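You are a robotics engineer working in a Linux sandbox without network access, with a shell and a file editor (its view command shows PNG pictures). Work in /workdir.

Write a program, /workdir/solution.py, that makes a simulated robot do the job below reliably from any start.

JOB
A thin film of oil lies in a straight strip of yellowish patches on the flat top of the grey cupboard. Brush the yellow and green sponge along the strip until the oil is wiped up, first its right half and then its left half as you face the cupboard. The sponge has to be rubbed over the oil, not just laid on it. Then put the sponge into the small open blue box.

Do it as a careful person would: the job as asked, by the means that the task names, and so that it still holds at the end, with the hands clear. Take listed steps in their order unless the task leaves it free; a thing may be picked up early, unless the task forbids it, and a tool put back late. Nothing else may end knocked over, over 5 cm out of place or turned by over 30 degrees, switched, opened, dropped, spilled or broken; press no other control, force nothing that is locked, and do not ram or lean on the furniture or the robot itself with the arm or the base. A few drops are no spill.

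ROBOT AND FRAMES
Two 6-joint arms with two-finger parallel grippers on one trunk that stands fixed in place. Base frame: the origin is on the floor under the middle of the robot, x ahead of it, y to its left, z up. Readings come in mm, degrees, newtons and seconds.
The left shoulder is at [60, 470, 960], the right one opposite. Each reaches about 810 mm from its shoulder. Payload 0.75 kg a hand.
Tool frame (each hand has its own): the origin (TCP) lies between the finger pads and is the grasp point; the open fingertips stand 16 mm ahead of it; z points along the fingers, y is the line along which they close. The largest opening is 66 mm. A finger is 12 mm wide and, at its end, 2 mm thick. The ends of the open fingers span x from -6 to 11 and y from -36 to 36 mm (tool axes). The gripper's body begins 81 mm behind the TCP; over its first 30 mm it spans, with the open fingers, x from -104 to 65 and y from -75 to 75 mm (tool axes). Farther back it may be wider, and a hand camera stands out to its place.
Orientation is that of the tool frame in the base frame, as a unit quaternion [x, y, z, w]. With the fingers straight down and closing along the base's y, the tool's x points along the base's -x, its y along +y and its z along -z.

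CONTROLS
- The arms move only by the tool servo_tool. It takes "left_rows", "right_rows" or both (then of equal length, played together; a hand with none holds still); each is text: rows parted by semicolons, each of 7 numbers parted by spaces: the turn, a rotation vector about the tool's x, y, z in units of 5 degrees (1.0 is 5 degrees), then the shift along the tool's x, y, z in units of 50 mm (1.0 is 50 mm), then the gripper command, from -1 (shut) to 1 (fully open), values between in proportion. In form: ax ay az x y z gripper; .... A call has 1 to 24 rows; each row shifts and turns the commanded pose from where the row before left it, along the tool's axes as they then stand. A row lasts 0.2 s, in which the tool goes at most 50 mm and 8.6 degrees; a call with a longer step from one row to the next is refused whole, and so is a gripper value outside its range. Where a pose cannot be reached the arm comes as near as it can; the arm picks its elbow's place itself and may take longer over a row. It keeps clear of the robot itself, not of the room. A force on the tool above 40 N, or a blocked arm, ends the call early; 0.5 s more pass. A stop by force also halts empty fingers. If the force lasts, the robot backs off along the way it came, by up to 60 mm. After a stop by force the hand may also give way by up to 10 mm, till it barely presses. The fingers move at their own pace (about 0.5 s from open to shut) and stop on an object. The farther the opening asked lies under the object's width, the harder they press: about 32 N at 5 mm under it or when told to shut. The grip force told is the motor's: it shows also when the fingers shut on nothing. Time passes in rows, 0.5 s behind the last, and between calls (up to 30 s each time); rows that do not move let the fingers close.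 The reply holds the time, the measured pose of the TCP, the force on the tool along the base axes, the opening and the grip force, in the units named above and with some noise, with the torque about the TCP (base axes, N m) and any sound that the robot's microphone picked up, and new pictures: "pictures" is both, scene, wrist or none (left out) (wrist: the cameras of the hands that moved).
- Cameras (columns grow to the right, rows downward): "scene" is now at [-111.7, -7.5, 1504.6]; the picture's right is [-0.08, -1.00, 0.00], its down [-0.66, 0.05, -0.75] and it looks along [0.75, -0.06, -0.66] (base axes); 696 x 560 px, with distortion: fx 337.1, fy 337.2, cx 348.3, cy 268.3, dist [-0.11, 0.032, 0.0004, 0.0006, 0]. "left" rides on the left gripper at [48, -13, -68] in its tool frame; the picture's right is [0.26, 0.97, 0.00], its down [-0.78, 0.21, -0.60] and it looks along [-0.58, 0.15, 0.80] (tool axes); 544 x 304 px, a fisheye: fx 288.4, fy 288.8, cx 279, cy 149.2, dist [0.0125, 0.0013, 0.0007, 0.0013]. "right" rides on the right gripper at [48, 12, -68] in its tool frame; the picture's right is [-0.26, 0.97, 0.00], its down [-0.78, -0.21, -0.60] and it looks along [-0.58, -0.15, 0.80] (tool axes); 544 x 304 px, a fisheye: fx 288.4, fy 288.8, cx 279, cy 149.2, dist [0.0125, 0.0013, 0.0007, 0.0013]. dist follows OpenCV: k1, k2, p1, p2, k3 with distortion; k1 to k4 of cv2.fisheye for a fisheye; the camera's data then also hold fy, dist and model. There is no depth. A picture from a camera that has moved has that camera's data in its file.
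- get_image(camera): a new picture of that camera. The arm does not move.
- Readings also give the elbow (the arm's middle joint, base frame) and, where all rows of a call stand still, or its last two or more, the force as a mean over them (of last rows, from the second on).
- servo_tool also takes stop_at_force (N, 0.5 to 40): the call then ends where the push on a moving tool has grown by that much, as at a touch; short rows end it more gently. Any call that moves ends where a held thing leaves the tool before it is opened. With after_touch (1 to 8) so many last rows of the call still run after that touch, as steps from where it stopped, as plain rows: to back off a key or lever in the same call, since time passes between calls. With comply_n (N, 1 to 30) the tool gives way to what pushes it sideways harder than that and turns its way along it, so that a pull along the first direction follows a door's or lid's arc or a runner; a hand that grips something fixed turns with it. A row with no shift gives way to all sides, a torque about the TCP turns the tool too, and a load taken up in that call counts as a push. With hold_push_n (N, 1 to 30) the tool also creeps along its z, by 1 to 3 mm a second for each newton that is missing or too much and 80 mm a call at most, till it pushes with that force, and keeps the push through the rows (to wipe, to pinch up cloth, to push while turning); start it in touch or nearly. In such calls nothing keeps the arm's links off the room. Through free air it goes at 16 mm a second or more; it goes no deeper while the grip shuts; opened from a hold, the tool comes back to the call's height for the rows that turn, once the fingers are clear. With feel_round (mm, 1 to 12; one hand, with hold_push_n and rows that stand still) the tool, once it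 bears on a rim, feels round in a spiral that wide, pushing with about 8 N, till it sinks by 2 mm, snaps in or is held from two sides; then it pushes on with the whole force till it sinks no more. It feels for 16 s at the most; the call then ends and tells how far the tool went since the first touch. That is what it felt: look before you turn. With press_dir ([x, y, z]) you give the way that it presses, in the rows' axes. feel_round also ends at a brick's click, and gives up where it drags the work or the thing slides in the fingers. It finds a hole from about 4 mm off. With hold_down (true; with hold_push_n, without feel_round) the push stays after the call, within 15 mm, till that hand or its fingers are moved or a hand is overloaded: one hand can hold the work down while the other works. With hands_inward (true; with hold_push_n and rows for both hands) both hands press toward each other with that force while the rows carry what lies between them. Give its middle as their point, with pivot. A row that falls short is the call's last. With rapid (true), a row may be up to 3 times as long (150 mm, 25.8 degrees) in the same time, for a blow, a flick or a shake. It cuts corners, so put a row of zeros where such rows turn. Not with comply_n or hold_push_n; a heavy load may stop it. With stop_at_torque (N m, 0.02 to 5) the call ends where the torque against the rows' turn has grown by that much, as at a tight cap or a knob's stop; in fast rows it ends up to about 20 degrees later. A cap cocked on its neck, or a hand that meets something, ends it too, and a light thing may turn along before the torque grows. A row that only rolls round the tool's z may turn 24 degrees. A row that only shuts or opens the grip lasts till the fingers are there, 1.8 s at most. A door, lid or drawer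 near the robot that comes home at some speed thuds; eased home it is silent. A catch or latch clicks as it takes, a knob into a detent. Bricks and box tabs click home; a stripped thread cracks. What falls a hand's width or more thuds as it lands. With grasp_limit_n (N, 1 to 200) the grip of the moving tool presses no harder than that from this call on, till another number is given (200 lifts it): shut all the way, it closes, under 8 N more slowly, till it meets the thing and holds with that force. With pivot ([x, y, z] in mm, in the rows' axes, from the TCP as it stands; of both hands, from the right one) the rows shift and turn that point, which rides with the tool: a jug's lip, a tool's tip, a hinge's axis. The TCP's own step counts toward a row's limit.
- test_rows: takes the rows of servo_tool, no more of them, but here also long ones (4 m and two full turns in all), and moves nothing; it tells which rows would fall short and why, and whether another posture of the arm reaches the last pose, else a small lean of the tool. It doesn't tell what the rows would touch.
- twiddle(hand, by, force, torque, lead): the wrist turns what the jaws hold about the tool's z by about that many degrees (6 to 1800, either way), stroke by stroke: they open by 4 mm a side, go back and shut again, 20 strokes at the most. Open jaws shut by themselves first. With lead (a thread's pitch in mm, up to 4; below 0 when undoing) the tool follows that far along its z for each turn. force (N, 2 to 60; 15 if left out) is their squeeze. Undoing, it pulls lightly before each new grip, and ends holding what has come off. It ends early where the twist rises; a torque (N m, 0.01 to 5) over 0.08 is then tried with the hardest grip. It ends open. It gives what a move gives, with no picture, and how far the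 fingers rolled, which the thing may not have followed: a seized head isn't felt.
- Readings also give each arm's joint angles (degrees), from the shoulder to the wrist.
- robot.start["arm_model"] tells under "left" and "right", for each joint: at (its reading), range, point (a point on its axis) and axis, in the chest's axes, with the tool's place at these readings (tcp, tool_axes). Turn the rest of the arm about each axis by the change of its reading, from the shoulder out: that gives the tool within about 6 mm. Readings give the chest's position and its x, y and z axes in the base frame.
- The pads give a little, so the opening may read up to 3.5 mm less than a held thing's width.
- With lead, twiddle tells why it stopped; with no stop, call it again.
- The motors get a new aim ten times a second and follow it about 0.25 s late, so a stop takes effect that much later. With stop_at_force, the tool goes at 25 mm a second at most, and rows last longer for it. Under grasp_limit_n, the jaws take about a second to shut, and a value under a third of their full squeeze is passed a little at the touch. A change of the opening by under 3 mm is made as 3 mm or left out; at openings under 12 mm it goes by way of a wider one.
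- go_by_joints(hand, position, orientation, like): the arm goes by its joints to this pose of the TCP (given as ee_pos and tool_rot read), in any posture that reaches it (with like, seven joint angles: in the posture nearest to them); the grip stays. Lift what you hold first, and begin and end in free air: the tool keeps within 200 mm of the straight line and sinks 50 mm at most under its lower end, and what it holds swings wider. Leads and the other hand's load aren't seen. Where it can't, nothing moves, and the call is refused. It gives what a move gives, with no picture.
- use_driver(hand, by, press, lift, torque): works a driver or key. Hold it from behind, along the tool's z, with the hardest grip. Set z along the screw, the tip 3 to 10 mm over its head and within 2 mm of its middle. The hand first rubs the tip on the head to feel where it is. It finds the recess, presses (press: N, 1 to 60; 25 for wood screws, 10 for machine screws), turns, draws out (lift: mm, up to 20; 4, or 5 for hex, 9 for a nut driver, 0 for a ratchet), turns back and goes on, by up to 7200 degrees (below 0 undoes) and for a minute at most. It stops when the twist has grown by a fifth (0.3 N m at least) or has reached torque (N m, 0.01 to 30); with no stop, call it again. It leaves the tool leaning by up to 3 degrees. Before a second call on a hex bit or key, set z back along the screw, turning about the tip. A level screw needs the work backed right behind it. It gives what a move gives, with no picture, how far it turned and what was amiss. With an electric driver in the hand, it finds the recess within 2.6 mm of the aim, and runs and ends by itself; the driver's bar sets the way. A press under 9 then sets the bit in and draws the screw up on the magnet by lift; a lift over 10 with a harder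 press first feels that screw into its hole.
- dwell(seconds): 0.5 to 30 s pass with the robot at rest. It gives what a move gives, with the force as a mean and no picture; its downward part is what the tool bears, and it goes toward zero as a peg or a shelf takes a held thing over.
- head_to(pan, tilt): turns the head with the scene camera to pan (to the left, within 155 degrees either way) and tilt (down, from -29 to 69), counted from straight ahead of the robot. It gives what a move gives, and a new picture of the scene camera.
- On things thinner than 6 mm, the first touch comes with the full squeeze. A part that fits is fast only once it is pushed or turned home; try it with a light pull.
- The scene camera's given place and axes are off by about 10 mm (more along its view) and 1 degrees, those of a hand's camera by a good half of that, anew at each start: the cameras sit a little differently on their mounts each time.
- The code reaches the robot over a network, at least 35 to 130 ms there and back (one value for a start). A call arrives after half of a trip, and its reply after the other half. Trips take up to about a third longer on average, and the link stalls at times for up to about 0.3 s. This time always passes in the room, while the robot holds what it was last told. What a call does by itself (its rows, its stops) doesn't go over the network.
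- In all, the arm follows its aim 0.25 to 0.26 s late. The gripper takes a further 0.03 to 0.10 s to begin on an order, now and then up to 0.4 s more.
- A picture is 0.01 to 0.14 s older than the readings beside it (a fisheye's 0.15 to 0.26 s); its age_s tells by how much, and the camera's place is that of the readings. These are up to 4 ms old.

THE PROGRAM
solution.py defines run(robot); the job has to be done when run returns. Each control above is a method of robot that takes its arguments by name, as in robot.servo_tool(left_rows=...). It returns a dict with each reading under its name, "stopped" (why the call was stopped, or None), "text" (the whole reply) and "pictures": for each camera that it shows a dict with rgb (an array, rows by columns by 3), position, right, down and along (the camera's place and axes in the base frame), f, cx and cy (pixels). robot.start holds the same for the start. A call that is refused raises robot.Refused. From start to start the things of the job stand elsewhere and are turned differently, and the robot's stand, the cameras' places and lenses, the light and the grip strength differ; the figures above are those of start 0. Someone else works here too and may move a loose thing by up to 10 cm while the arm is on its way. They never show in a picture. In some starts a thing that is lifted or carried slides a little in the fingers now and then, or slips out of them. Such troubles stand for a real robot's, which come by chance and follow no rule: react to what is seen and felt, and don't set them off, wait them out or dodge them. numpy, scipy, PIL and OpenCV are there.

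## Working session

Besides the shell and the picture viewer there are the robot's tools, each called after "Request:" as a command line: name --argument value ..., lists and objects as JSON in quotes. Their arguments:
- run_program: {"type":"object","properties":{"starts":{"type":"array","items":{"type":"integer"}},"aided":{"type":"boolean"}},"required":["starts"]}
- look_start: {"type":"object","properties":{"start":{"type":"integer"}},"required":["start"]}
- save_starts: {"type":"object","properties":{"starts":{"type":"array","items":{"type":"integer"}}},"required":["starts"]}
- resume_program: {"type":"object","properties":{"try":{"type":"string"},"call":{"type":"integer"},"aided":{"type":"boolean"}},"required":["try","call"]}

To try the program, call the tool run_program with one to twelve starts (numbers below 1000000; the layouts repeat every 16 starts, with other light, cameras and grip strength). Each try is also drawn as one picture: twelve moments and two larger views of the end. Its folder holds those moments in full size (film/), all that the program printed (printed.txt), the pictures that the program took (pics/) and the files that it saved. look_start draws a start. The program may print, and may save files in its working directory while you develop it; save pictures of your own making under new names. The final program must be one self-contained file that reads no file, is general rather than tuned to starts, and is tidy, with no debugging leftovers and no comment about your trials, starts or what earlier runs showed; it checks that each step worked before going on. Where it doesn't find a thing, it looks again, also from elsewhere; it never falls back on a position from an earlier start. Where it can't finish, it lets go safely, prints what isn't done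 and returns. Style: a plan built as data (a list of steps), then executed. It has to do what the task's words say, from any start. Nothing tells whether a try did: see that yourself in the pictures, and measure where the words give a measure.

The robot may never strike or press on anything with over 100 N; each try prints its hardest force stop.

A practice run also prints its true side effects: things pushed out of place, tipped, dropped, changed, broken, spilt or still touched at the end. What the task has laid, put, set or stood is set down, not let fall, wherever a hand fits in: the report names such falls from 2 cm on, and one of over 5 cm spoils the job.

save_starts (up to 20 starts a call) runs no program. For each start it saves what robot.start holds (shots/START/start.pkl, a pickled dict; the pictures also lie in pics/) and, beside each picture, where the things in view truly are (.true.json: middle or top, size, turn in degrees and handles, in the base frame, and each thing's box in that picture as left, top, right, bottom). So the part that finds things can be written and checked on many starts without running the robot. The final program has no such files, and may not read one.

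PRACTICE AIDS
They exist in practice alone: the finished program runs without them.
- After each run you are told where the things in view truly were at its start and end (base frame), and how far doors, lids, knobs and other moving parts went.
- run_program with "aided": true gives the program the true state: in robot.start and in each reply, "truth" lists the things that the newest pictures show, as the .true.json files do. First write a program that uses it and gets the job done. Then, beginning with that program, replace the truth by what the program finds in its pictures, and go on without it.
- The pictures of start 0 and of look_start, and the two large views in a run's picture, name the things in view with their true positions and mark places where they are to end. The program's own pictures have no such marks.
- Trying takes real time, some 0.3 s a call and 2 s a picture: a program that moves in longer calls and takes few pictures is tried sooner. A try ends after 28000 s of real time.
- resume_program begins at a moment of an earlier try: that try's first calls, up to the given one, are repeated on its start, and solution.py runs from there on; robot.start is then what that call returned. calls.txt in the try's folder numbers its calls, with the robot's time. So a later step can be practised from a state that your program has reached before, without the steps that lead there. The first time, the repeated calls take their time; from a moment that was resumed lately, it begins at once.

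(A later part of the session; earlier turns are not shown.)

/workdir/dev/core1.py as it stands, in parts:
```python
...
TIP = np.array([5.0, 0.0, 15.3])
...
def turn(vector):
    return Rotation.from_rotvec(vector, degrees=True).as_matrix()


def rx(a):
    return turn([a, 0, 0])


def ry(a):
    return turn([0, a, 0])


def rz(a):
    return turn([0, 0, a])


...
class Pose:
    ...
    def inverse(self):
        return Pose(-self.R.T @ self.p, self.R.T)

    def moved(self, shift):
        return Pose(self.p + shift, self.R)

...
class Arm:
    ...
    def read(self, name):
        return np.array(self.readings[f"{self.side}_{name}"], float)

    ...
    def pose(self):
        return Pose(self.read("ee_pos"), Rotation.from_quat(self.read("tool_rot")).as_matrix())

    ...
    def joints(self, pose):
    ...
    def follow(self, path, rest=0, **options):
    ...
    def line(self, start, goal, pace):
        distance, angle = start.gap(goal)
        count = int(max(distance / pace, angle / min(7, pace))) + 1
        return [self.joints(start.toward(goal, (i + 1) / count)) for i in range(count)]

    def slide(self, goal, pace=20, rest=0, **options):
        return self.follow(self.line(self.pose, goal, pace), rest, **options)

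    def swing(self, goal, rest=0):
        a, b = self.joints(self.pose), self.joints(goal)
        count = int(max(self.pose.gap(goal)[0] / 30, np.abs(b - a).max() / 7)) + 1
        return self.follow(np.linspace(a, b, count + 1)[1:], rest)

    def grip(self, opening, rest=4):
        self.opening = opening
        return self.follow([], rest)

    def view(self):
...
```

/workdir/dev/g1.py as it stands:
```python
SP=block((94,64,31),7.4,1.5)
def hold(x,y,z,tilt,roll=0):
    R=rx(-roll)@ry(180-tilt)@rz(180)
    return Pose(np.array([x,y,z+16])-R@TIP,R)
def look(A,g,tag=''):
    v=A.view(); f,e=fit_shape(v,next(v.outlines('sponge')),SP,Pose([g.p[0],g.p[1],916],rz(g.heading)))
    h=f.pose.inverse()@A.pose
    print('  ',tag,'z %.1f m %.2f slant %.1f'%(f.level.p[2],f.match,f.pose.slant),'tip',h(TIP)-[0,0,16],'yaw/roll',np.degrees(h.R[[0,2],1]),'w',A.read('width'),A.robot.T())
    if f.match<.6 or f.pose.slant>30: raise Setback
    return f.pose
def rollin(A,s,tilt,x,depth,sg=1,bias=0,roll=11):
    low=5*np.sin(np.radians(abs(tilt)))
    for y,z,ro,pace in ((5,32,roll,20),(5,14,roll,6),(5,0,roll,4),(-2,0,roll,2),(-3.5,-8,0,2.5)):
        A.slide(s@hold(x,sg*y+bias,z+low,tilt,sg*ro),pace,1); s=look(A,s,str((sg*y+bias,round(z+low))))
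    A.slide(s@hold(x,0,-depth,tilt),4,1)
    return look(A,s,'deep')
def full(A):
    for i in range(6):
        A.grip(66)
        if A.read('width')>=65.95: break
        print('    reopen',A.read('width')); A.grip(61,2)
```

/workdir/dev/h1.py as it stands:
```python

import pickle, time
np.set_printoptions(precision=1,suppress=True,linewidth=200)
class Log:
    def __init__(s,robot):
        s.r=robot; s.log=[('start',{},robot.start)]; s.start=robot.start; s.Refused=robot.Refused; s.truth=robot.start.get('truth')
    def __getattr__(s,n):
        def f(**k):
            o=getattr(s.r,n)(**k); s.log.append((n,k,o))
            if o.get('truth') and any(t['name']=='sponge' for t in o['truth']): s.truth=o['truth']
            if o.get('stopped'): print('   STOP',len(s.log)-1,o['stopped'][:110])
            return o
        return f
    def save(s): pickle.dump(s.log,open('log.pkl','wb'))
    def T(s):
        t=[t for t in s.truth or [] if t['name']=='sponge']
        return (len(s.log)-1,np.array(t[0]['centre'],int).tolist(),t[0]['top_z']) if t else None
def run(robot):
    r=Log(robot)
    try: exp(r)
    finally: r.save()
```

Request:
run_program --starts '[2]' --aided true

```text
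start 2: the program ran to its end; ended at 95 s after 82 calls; force stops 0; side effects: sponge is still touched; picture: runs/008_start2/film.png
truly, at the start (base frame, mm): sponge middle [396.0, -178.0, 916.0]; sample box middle [406.0, 317.0, 940.0], turned -85.0 degrees
truly, at the end (base frame, mm): sponge middle [460.0, -98.0, 933.0]; sample box middle [406.0, 317.0, 940.0], turned -85.0 degrees
913.8 m 1.00 slant 2.7 tip [-4.3 -1.5 67.6] yaw/roll [-2.5 -1.2] w 66.1 (2, [396, -178, 916], 932.0)
   (5, 35) z 914.0 m 1.00 slant 3.3 tip [ 7.6  3.  32. ] yaw/roll [-0.4  9.5] w 66.1 (4, [396, -178, 916], 932.0)
   (5, 17) z 914.6 m 1.00 slant 2.8 tip [ 7.8  4.5 18.3] yaw/roll [-0.3 11.9] w 66.1 (6, [396, -178, 916], 932.0)
   (5, 3) z 914.6 m 0.95 slant 3.3 tip [6.  3.7 3.6] yaw/roll [-0.1 10.6] w 66.1 (8, [396, -178, 916], 932.0)
   (-2, 3) z 914.8 m 0.99 slant 3.2 tip [ 9.  -0.   1.7] yaw/roll [ 0.6 10.7] w 66.1 (10, [397, -178, 916], 932.0)
   (-3.5, -5) z 914.5 m 0.97 slant 2.9 tip [ 8.7 -0.8 -5.6] yaw/roll [0.8 0.7] w 66.1 (12, [399, -178, 916], 932.0)
   deep z 914.9 m 0.86 slant 3.1 tip [  6.8  -0.4 -19.7] yaw/roll [ 0.6 -0.5] w 66.1 (14, [401, -178, 916], 932.0)
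force 9.7 34.2
z0 920.7
above [ 456.9 -102.1  930.6] [3.8 2.3 5.2]
  d 6 7.899999999999977 [ 0.1 -0.2  5.3] 8.0
  d 4 4.0 [-4.6 -3.8  3.9] 8.8
  d 2 4.399999999999977 [-0.3  1.3  6.8] 8.6
  d 0 2.2999999999999545 [ 1.2 -0.3  8.7] 9.0
end 0 [459.5  -3.3 919.7] [-15.7 -16.3   2.3] 9.3
(30, [462, -1, 916], 933.0)
above [ 456.8 -102.1  938.7] [3.1 1.6 5.4]
  d 6 5.599999999999909 [-3.4 -2.8  3.9] 8.6
  d 4 3.7999999999999545 [-4.4 -4.3  4.3] 9.4
  d 2 4.0 [ 1.  -0.2  6.5] 8.6
  d 0 1.0 [4.4 3.  9.2] 8.8
  d -2 0.09999999999990905 [-0.1  0.4  7.7] 10.1
  d -4 -1.8000000000000682 [ 3.4  2.1 11.4] 10.2
end -4 [461.2  -5.4 915.9] [-13.3 -15.8   4.6] 9.8
(44, [464, -5, 916], 933.0)
above [ 454.9 -101.3  934.2] [5.8 3.1 4.5]
  d 6 10.899999999999977 [1.3 0.8 5.9] 8.2
  d 4 4.899999999999977 [-10.8  -5.1   2.2] 8.5
  d 2 4.0 [-9.6 -6.8  3.1] 8.6
  d 0 2.199999999999932 [2.9 0.1 6.9] 9.0
  d -2 -0.8000000000000682 [-2.3 -2.1  8. ] 9.2
  d -4 -2.800000000000068 [-6.2 -3.7  7.4] 10.2
  d -6 -3.800000000000068 [ 2.4  1.9 11.9] 10.0
  d -8 -5.0 [ 0.   1.7 11.6] 11.4
end -8 [464.   -7.9 911.9] [-11.4 -16.9   8.4] 10.3
(60, [467, -8, 915], 933.0)
above [ 457.  -102.2  936.7] [3.9 1.7 4.8]
  d 6 5.7999999999999545 [-5.  -1.4  2.9] 8.7
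  d 4 5.699999999999932 [-13.7  -9.   -0.3] 8.4
  d 2 2.8999999999999773 [3.6 2.9 6.5] 9.1
  d 0 1.7999999999999545 [-6.9 -2.8  4.7] 9.0
  d -2 0.599999999999909 [1.8 0.5 8.8] 9.5
  d -4 -1.400000000000091 [ 1.6  1.8 10.2] 9.5
  d -6 -4.0 [-6.5 -1.5  8.3] 10.7
  d -8 -5.0 [-10.9  -6.1   9.2] 11.0
  d -10 -6.600000000000023 [ 1.1  2.7 15.5] 11.7
  d -12 -7.2000000000000455 [ 4.4  4.5 19. ] 11.8
end -12 [470.2 -13.8 910.2] [-10.9 -20.9  15.2] 11.2
(78, [473, -15, 915], 933.0)
```

```bash
cd /workdir && python3 dev/sheet.py 8 all 15:90
```

```text
(no output)
```

View /workdir/dev/a.png

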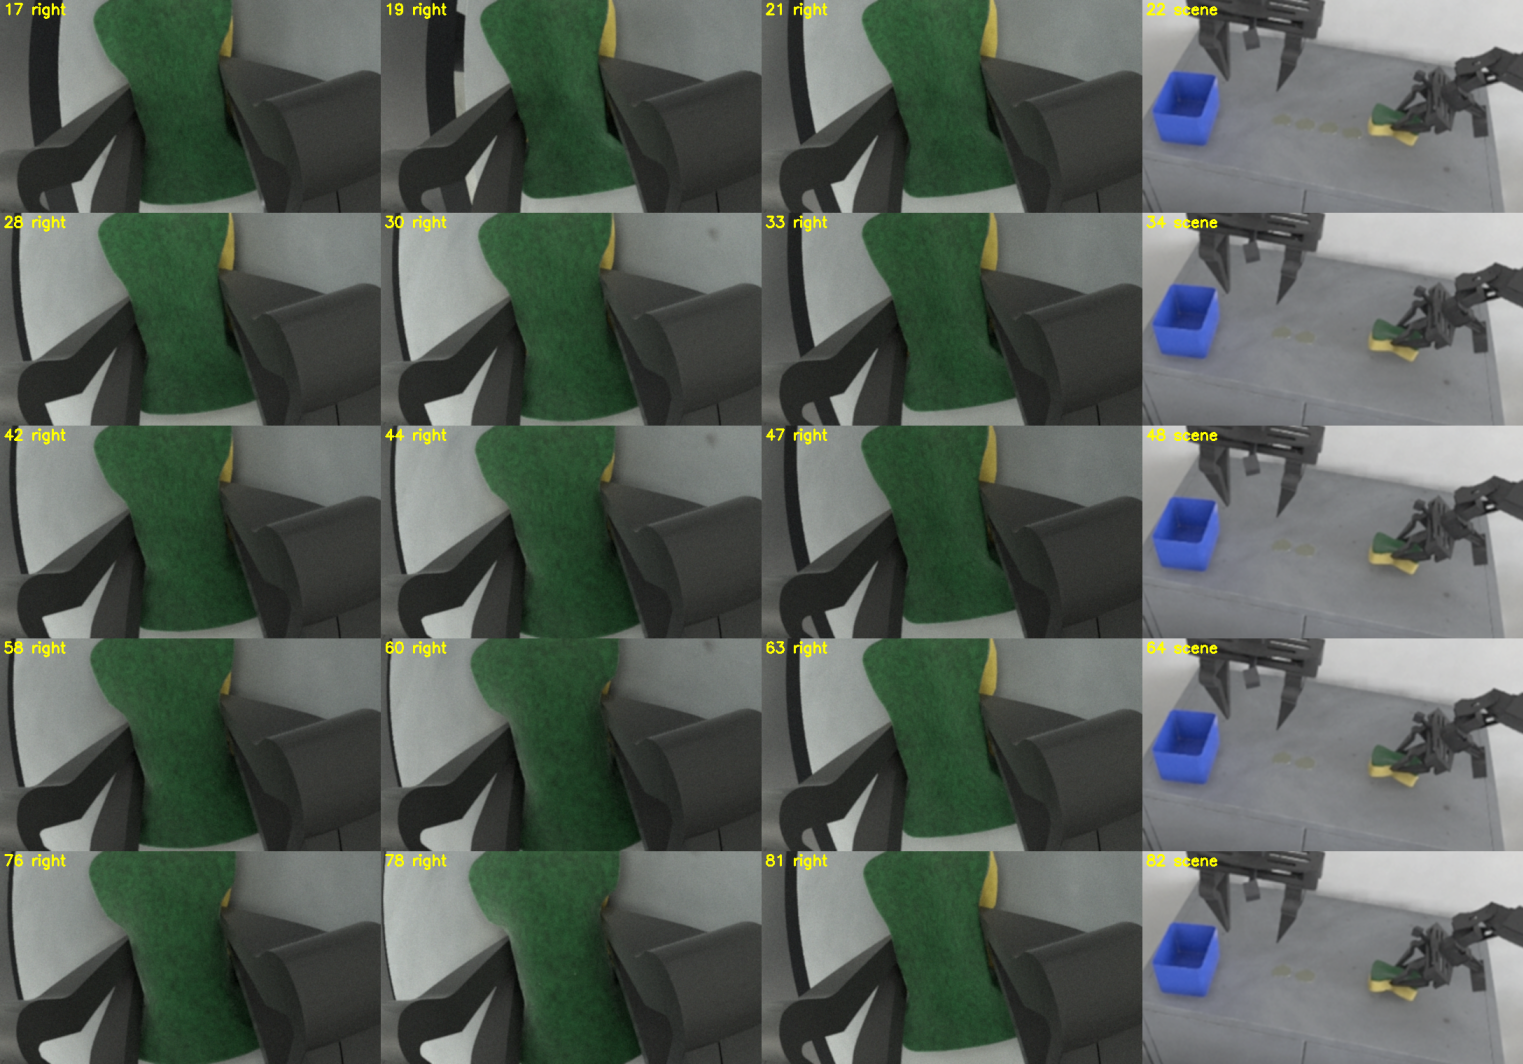

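```bash
cd /workdir && cat > dev/t7.py <<'EOF'
import pickle,numpy as np
exec(open('dev/core1.py').read())
np.set_printoptions(precision=1,suppress=True,linewidth=200)
class R: start=pickle.load(open('shots/2/start.pkl','rb'))
rd=dict(R.start); A=Arm(R,'right',rd); B=Arm(R,'left',rd)
print(A.joints(A.pose),A.read('joint angles'),B.joints(B.pose),B.read('joint angles'))
for i in range(16):
    s=pickle.load(open(f'shots/{i}/start.pkl','rb')); print(i,s['chest position'],s['head pan, tilt'],s['left_ee_pos'],s['right_ee_pos'],np.array(s['pictures']['scene']['position']))
def hold(x,z,tilt,flip):
    R=ry(180-tilt)@rz(180*flip)
    return Pose(np.array([x,0,z])-R@TIP,R)
BODY=np.array([(x,y,z) for x in(-30,30) for y in(-75,75) for z in(-81,-140)]+[(-104,0,-95),(-104,0,-140),(65,0,-68)])
from scipy.optimize import minimize
for sg in (1,-1):
  for fr in (1,0):
   for fl in (0,1):
    HR=hold(0,-4,35,fr); HL=Pose(R=rz(180)@rx(90*sg))@hold(-15,3,25,fl)
    def ev(x):
        S=Pose([430,0,1060],turn(x)); a,b=S@HR,S@HL
        return A.joints(a),B.joints(b),a(BODY)[:,2].min(),b(BODY)[:,2].min()
    def c(x):
        qa,qb,za,zb=ev(x)
        return sum((q[3]/70)**4+((q[4]-65)/35)**4+(q[5]/140)**4+((q[2]-80)/50)**4 for q in(qa,qb))+(max(0,1020-za)/10)**2+(max(0,1020-zb)/10)**2
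    best=min((minimize(c,Rotation.random(random_state=k).as_rotvec(degrees=True),method='Nelder-Mead') for k in range(12)),key=lambda r:r.fun)
    print(sg,fr,fl,round(best.fun,2),Rotation.from_rotvec(best.x,degrees=True).as_euler('ZYX',degrees=True),*ev(best.x))
print(A.joints(Pose([457,0,916],rz(90))@hold(0,-4,35,1)))
print(B.joints(Pose([457,80,933],rz(-50))@hold(-15,3,25,0)))
print(B.joints(Pose([457,80,933],rz(-70))@hold(-15,3,25,1)))
EOF
python3 dev/t7.py
```

```text
[  0.   -8.   79.4  -0.1 108.9  -0.1] [ -0.1 -19.3   0.   90.7  -0.1 108.9  -0.2] [-59.5  23.5  41.7   0.  115.4 -59.5] [ 59.5  12.3   0.   52.8   0.  115.5  59.5]
0 [0.1, -0.0, 960.1] [-4.5, 41.2] [256.0, 137.7, 1167.3] [271.2, -103.6, 1166.2] [-111.7   -7.5 1504.6]
1 [0.0, 0.2, 959.9] [10.1, 32.7] [265.6, 117.8, 1166.5] [267.7, -111.8, 1166.3] [-106.6   17.8 1519.4]
2 [-0.2, -0.1, 960.0] [15.2, 57.0] [259.2, 132.0, 1166.9] [300.6, -470.4, 1158.8] [-131.5   20.6 1480.6]
3 [-0.0, -0.0, 959.9] [18.8, 52.9] [297.3, 193.0, 1167.6] [300.4, -470.1, 1158.0] [-128.2   26.9 1486.3]
4 [-0.1, 0.1, 959.9] [0.3, 45.8] [267.3, 114.0, 1166.4] [270.0, -106.4, 1166.6] [-115.8    0.5 1497.1]
5 [-0.0, -0.0, 960.0] [12.4, 39.8] [283.1, 213.6, 1167.7] [300.3, -470.5, 1158.2] [-112.5   20.9 1507. ]
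6 [0.1, 0.1, 959.9] [8.6, 46.1] [298.3, 191.3, 1166.6] [273.5, -96.0, 1166.3] [-117.1   13.6 1496.6]
7 [-0.0, 0.1, 960.1] [6.1, 37.1] [261.3, 127.2, 1166.2] [276.9, -86.0, 1165.5] [-108.7   10.5 1511.5]
8 [-0.1, 0.1, 959.9] [-9.5, 37.9] [267.7, 113.4, 1167.2] [300.7, -470.4, 1158.4] [ -99.   -18.  1501.7]
9 [0.1, 0.1, 960.0] [3.4, 53.4] [260.7, 129.1, 1166.8] [273.9, -96.1, 1166.1] [-124.4    4.9 1485.6]
10 [0.0, -0.1, 959.9] [10.4, 45.3] [261.0, 127.3, 1166.0] [269.4, -108.8, 1166.4] [-116.8   16.5 1497.8]
11 [-0.0, -0.2, 959.9] [11.4, 41.5] [258.9, 131.4, 1166.7] [300.6, -470.0, 1158.0] [-113.5   18.8 1504.2]
12 [0.0, -0.1, 959.9] [11.3, 39.0] [288.5, 206.6, 1166.8] [300.7, -469.8, 1158.4] [-111.5   19.2 1508.3]
13 [-0.0, 0.0, 960.0] [18.9, 30.4] [290.0, 203.7, 1167.0] [300.8, -470.7, 1158.2] [-109.3   33.5 1523.3]
14 [-0.1, -0.1, 960.0] [15.2, 44.6] [301.3, 187.0, 1191.2] [300.6, -470.4, 1158.1] [-117.9   24.3 1498.9]
15 [-0.0, -0.1, 960.0] [7.8, 40.6] [271.9, 102.3, 1166.0] [276.4, -88.4, 1165.9] [-111.8   13.1 1505.6]
1 1 0 1.73 [ 80.  -22.7  31.3] [ 33.7  44.5  52.   65.7  73.  122.6] [-61.4  28.   68.8  42.6  44.6  43.7] 1019.8459709609051 1060.4160744260396
1 1 1 1.52 [  5.9 -13.7  21.4] [ 61.1  29.6  68.7 -40.8  41.7 -99.2] [-32.3  46.7  46.1 -64.8  73.6  -0.6] 1045.4819605576597 1035.6915835042769
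1 0 0 0.91 [51.9 -0.8 48.9] [ 36.3  40.   54.1  56.2  64.5 -15.4] [-43.5  29.8  62.8 -28.3  48.5 105.9] 1042.251413741753 1071.8258631356653
1 0 1 0.42 [39.4  0.7 42.5] [40.6 33.3 61.5 43.9 51.2 -2.4] [-38.2  32.8  62.2 -45.5  52.3 -48.7] 1054.9731604916021 1054.5454216400863
-1 1 0 0.42 [139.4  11.9 -52.8] [39.7 34.  61.2 45.7 51.8 39.1] [-40.   30.7  64.6 -44.5  52.3  13.7] 1051.2346699731136 1061.6295238853584
-1 1 1 1.56 [169.6  26.7 -75.7] [ 33.9  46.9  45.8  63.7  74.2 -10.8] [-63.   27.5  72.4  45.1  42.4 103.7] 1030.3331037323355 1037.2957853875398
-1 0 0 1.01 [124.3  14.6 -45.1] [  46.3   30.9   61.6   22.5   46.9 -107.5] [-34.2  40.4  53.6 -58.5  70.6  30. ] 1068.9433851362664 1043.7513728987733
-1 0 1 1.56 [ 96.7  31.6 -64. ] [ 60.5  29.7  67.6 -38.9  41.6 -54.1] [ -32.4   44.6   50.4  -62.2   76.8 -116.4] 1051.9941074933533 1019.4417489222187
[ 40.8  49.8  54.2  31.6  55.9 117.4]
[-43.2  33.2  72.8  -3.8  49.2   8.6]
[ -38.5   34.1   72.2  -16.    53.1 -141.2]
```

View /workdir/runs/008_start2/film.png

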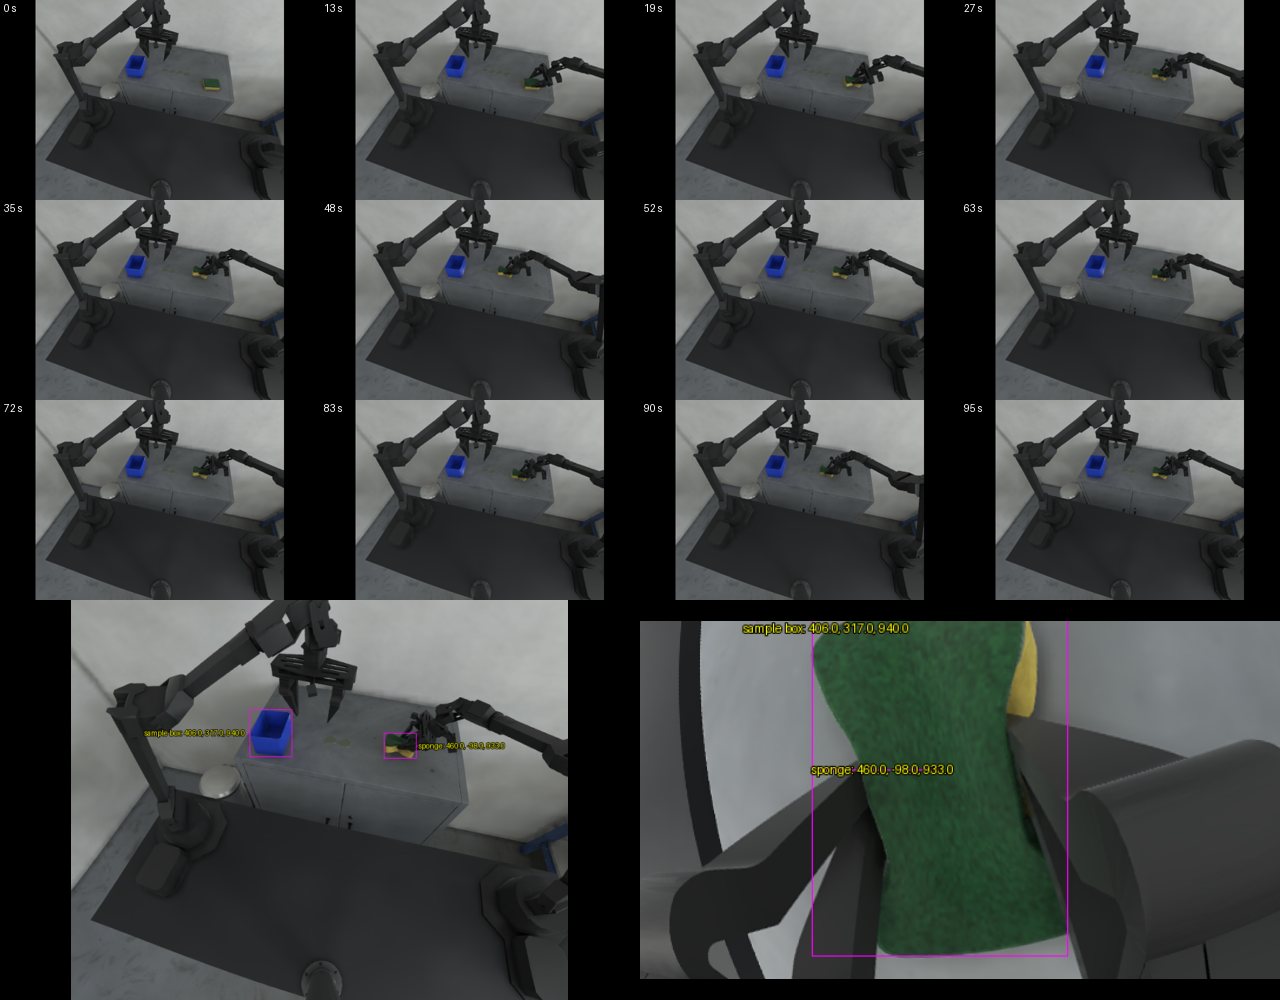

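```bash
cd /workdir && cat > dev/e8.py <<'EOF'
def hold2(x,z,tilt,flip):
    R=ry(180-tilt)@rz(180*flip)
    return Pose(np.array([x,0,z])-R@TIP,R)
def back(P,d): return P@Pose([0,0,-d])
def sure(f,*a):
    for i in range(3):
        if not f(*a): break
def exp(r):
    rd=dict(r.start); A=Arm(r,'right',rd); B=Arm(r,'left',rd)
    s=Pose(r.T()[1],rz(101))
    A.swing(s@hold(0,0,70,35),1)
    s=look(A,s)
    s=rollin(A,s,35,0,21,1,0)
    H=s.inverse()@A.pose
    A.grip(36); A.grip(36,1); print('force',A.read('grasp_force'),A.read('width'))
    p=A.pose; z0=p.p[2]; print('z0',z0)
    sure(A.slide,p.moved([0,0,30]),8,1)
    def at(y,dz):
        P=Pose([457,y,916],rz(90))@hold(0,0,-21,35); P.p[2]=z0+dz; return P
    A.slide(at(-97,30),15,1)
    A.slide(at(-97,-3),8,1)
    A.follow(A.line(at(-97,-3),at(6,-3),10),2)
    A.slide(at(6,25),8); A.slide(at(-97,60),15,1); A.view(); r.get_image(camera='scene')
    S=Pose([430,0,1060],rz(139)@ry(12)@rx(-53))
    HS=hold2(-18,3,25,0)
    HL=Pose(R=rz(180)@rx(-90))@HS
    B.swing(back(S@HL,110),1)
    A.swing(S@H,2); B.view(); A.view(); r.get_image(camera='scene')
    B.slide(back(S@HL,50),10,1); B.view()
    B.slide(back(S@HL,0),6,1); B.view(); A.view(); r.get_image(camera='scene')
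    B.grip(14); B.grip(14,1); print('force',B.read('grasp_force'),B.read('width')); B.view()
    full(A); B.view()
    sure(A.slide,back(A.pose,80),6,1); B.view(); A.view(); r.get_image(camera='scene')
    print('force',B.read('grasp_force'),B.read('width'),r.T())
    A.swing(Pose([330,-250,1130],rz(70)@ry(150)@rz(180)))
    def at(y,dz): return Pose([457,y,933+dz],rz(-50))@HS
    B.swing(at(25,30),1); B.view()
    B.slide(at(25,-3),5,1); B.view(); print(B.pose.p-at(25,0).p,r.T())
    B.follow(B.line(at(25,-3),at(170,-3),10),2); B.view(); r.get_image(camera='scene'); print(B.pose.p-at(170,0).p,r.T())
    B.slide(at(170,30),10); B.slide(at(170,110),15,1); B.view(); r.get_image(camera='scene')
    def bx(dz): return Pose([406,317,936+dz],rz(5))@HS
    B.swing(bx(105),1); B.view(); r.get_image(camera='scene')
    B.slide(bx(60),6,1); B.view()
    B.slide(bx(0),6,1); B.view(); print(B.pose.p-bx(0).p,r.T())
    B.grip(44); B.view()
    B.slide(bx(70),6,1); B.view(); B.slide(bx(130),20,1); r.get_image(camera='scene')
EOF
cat dev/core1.py dev/h1.py dev/g1.py dev/e8.py > solution.py
```

```text
(no output)
```

Request:
run_program --starts '[2]' --aided true

```text
start 2: the program ran to its end; ended at 86 s after 71 calls; force stops 0; side effects: none; picture: runs/009_start2/film.png
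truly, at the start (base frame, mm): sponge middle [396.0, -178.0, 916.0]; sample box middle [406.0, 317.0, 940.0], turned -85.0 degrees
truly, at the end (base frame, mm): sponge middle [406.0, 319.0, 936.0]; sample box middle [405.0, 318.0, 940.0], turned -86.0 degrees
seat right [ 45.7  17.8 -69.8] 0.9807692307692307
    z 914.0 m 1.00 slant 3.4 tip [-4.7 -3.  67.7] yaw/roll [-2.8 -1.7] w 66.1 (2, [396, -178, 916], 932.0)
   (5, 35) z 914.4 m 1.00 slant 3.1 tip [ 0.2  4.1 32.4] yaw/roll [-0.1 10.2] w 66.1 (4, [396, -178, 916], 932.0)
   (5, 17) z 912.5 m 1.00 slant 2.9 tip [-0.5  3.8 18.1] yaw/roll [-0.1 11.4] w 66.1 (6, [396, -178, 916], 932.0)
   (5, 3) z 915.2 m 0.96 slant 3.4 tip [-2.2  4.   4.2] yaw/roll [-0.2 10.8] w 66.1 (8, [396, -178, 916], 932.0)
   (-2, 3) z 914.8 m 0.97 slant 3.4 tip [0.6 0.  0.4] yaw/roll [-0. 11.] w 66.1 (10, [396, -178, 916], 932.0)
   (-3.5, -5) z 914.6 m 0.96 slant 3.2 tip [ 0.1 -1.  -5.8] yaw/roll [-0.8 -0.1] w 66.1 (12, [398, -177, 916], 932.0)
   deep z 914.8 m 0.87 slant 3.5 tip [ -0.3  -0.4 -18.8] yaw/roll [-0.  -0.4] w 66.1 (14, [401, -177, 916], 932.0)
force 8.0 37.7
z0 921.7
seat left [ 45.3  -6.5 -57.6] 0.7788461538461539
seat left [ 45.3  -6.5 -57.8] 0.7692307692307693
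seat left [ 46.4  -4.4 -54.8] 0.5
force 11.1 16.8
    reopen 65.8
force 11.7 16.5 (46, [436, -2, 1066], 1104.0)
[ 1.1 -0.7  0.3] (51, [461, 22, 941], 978.0)
[ 0.  -0.6 -8.5] (54, [459, 166, 933], 969.0)
[-1.4  0.5 -1.2] (65, [410, 319, 943], 980.0)
```

```bash
cd /workdir && python3 dev/sheet.py 9 all 20:90
```

```text
(no output)
```

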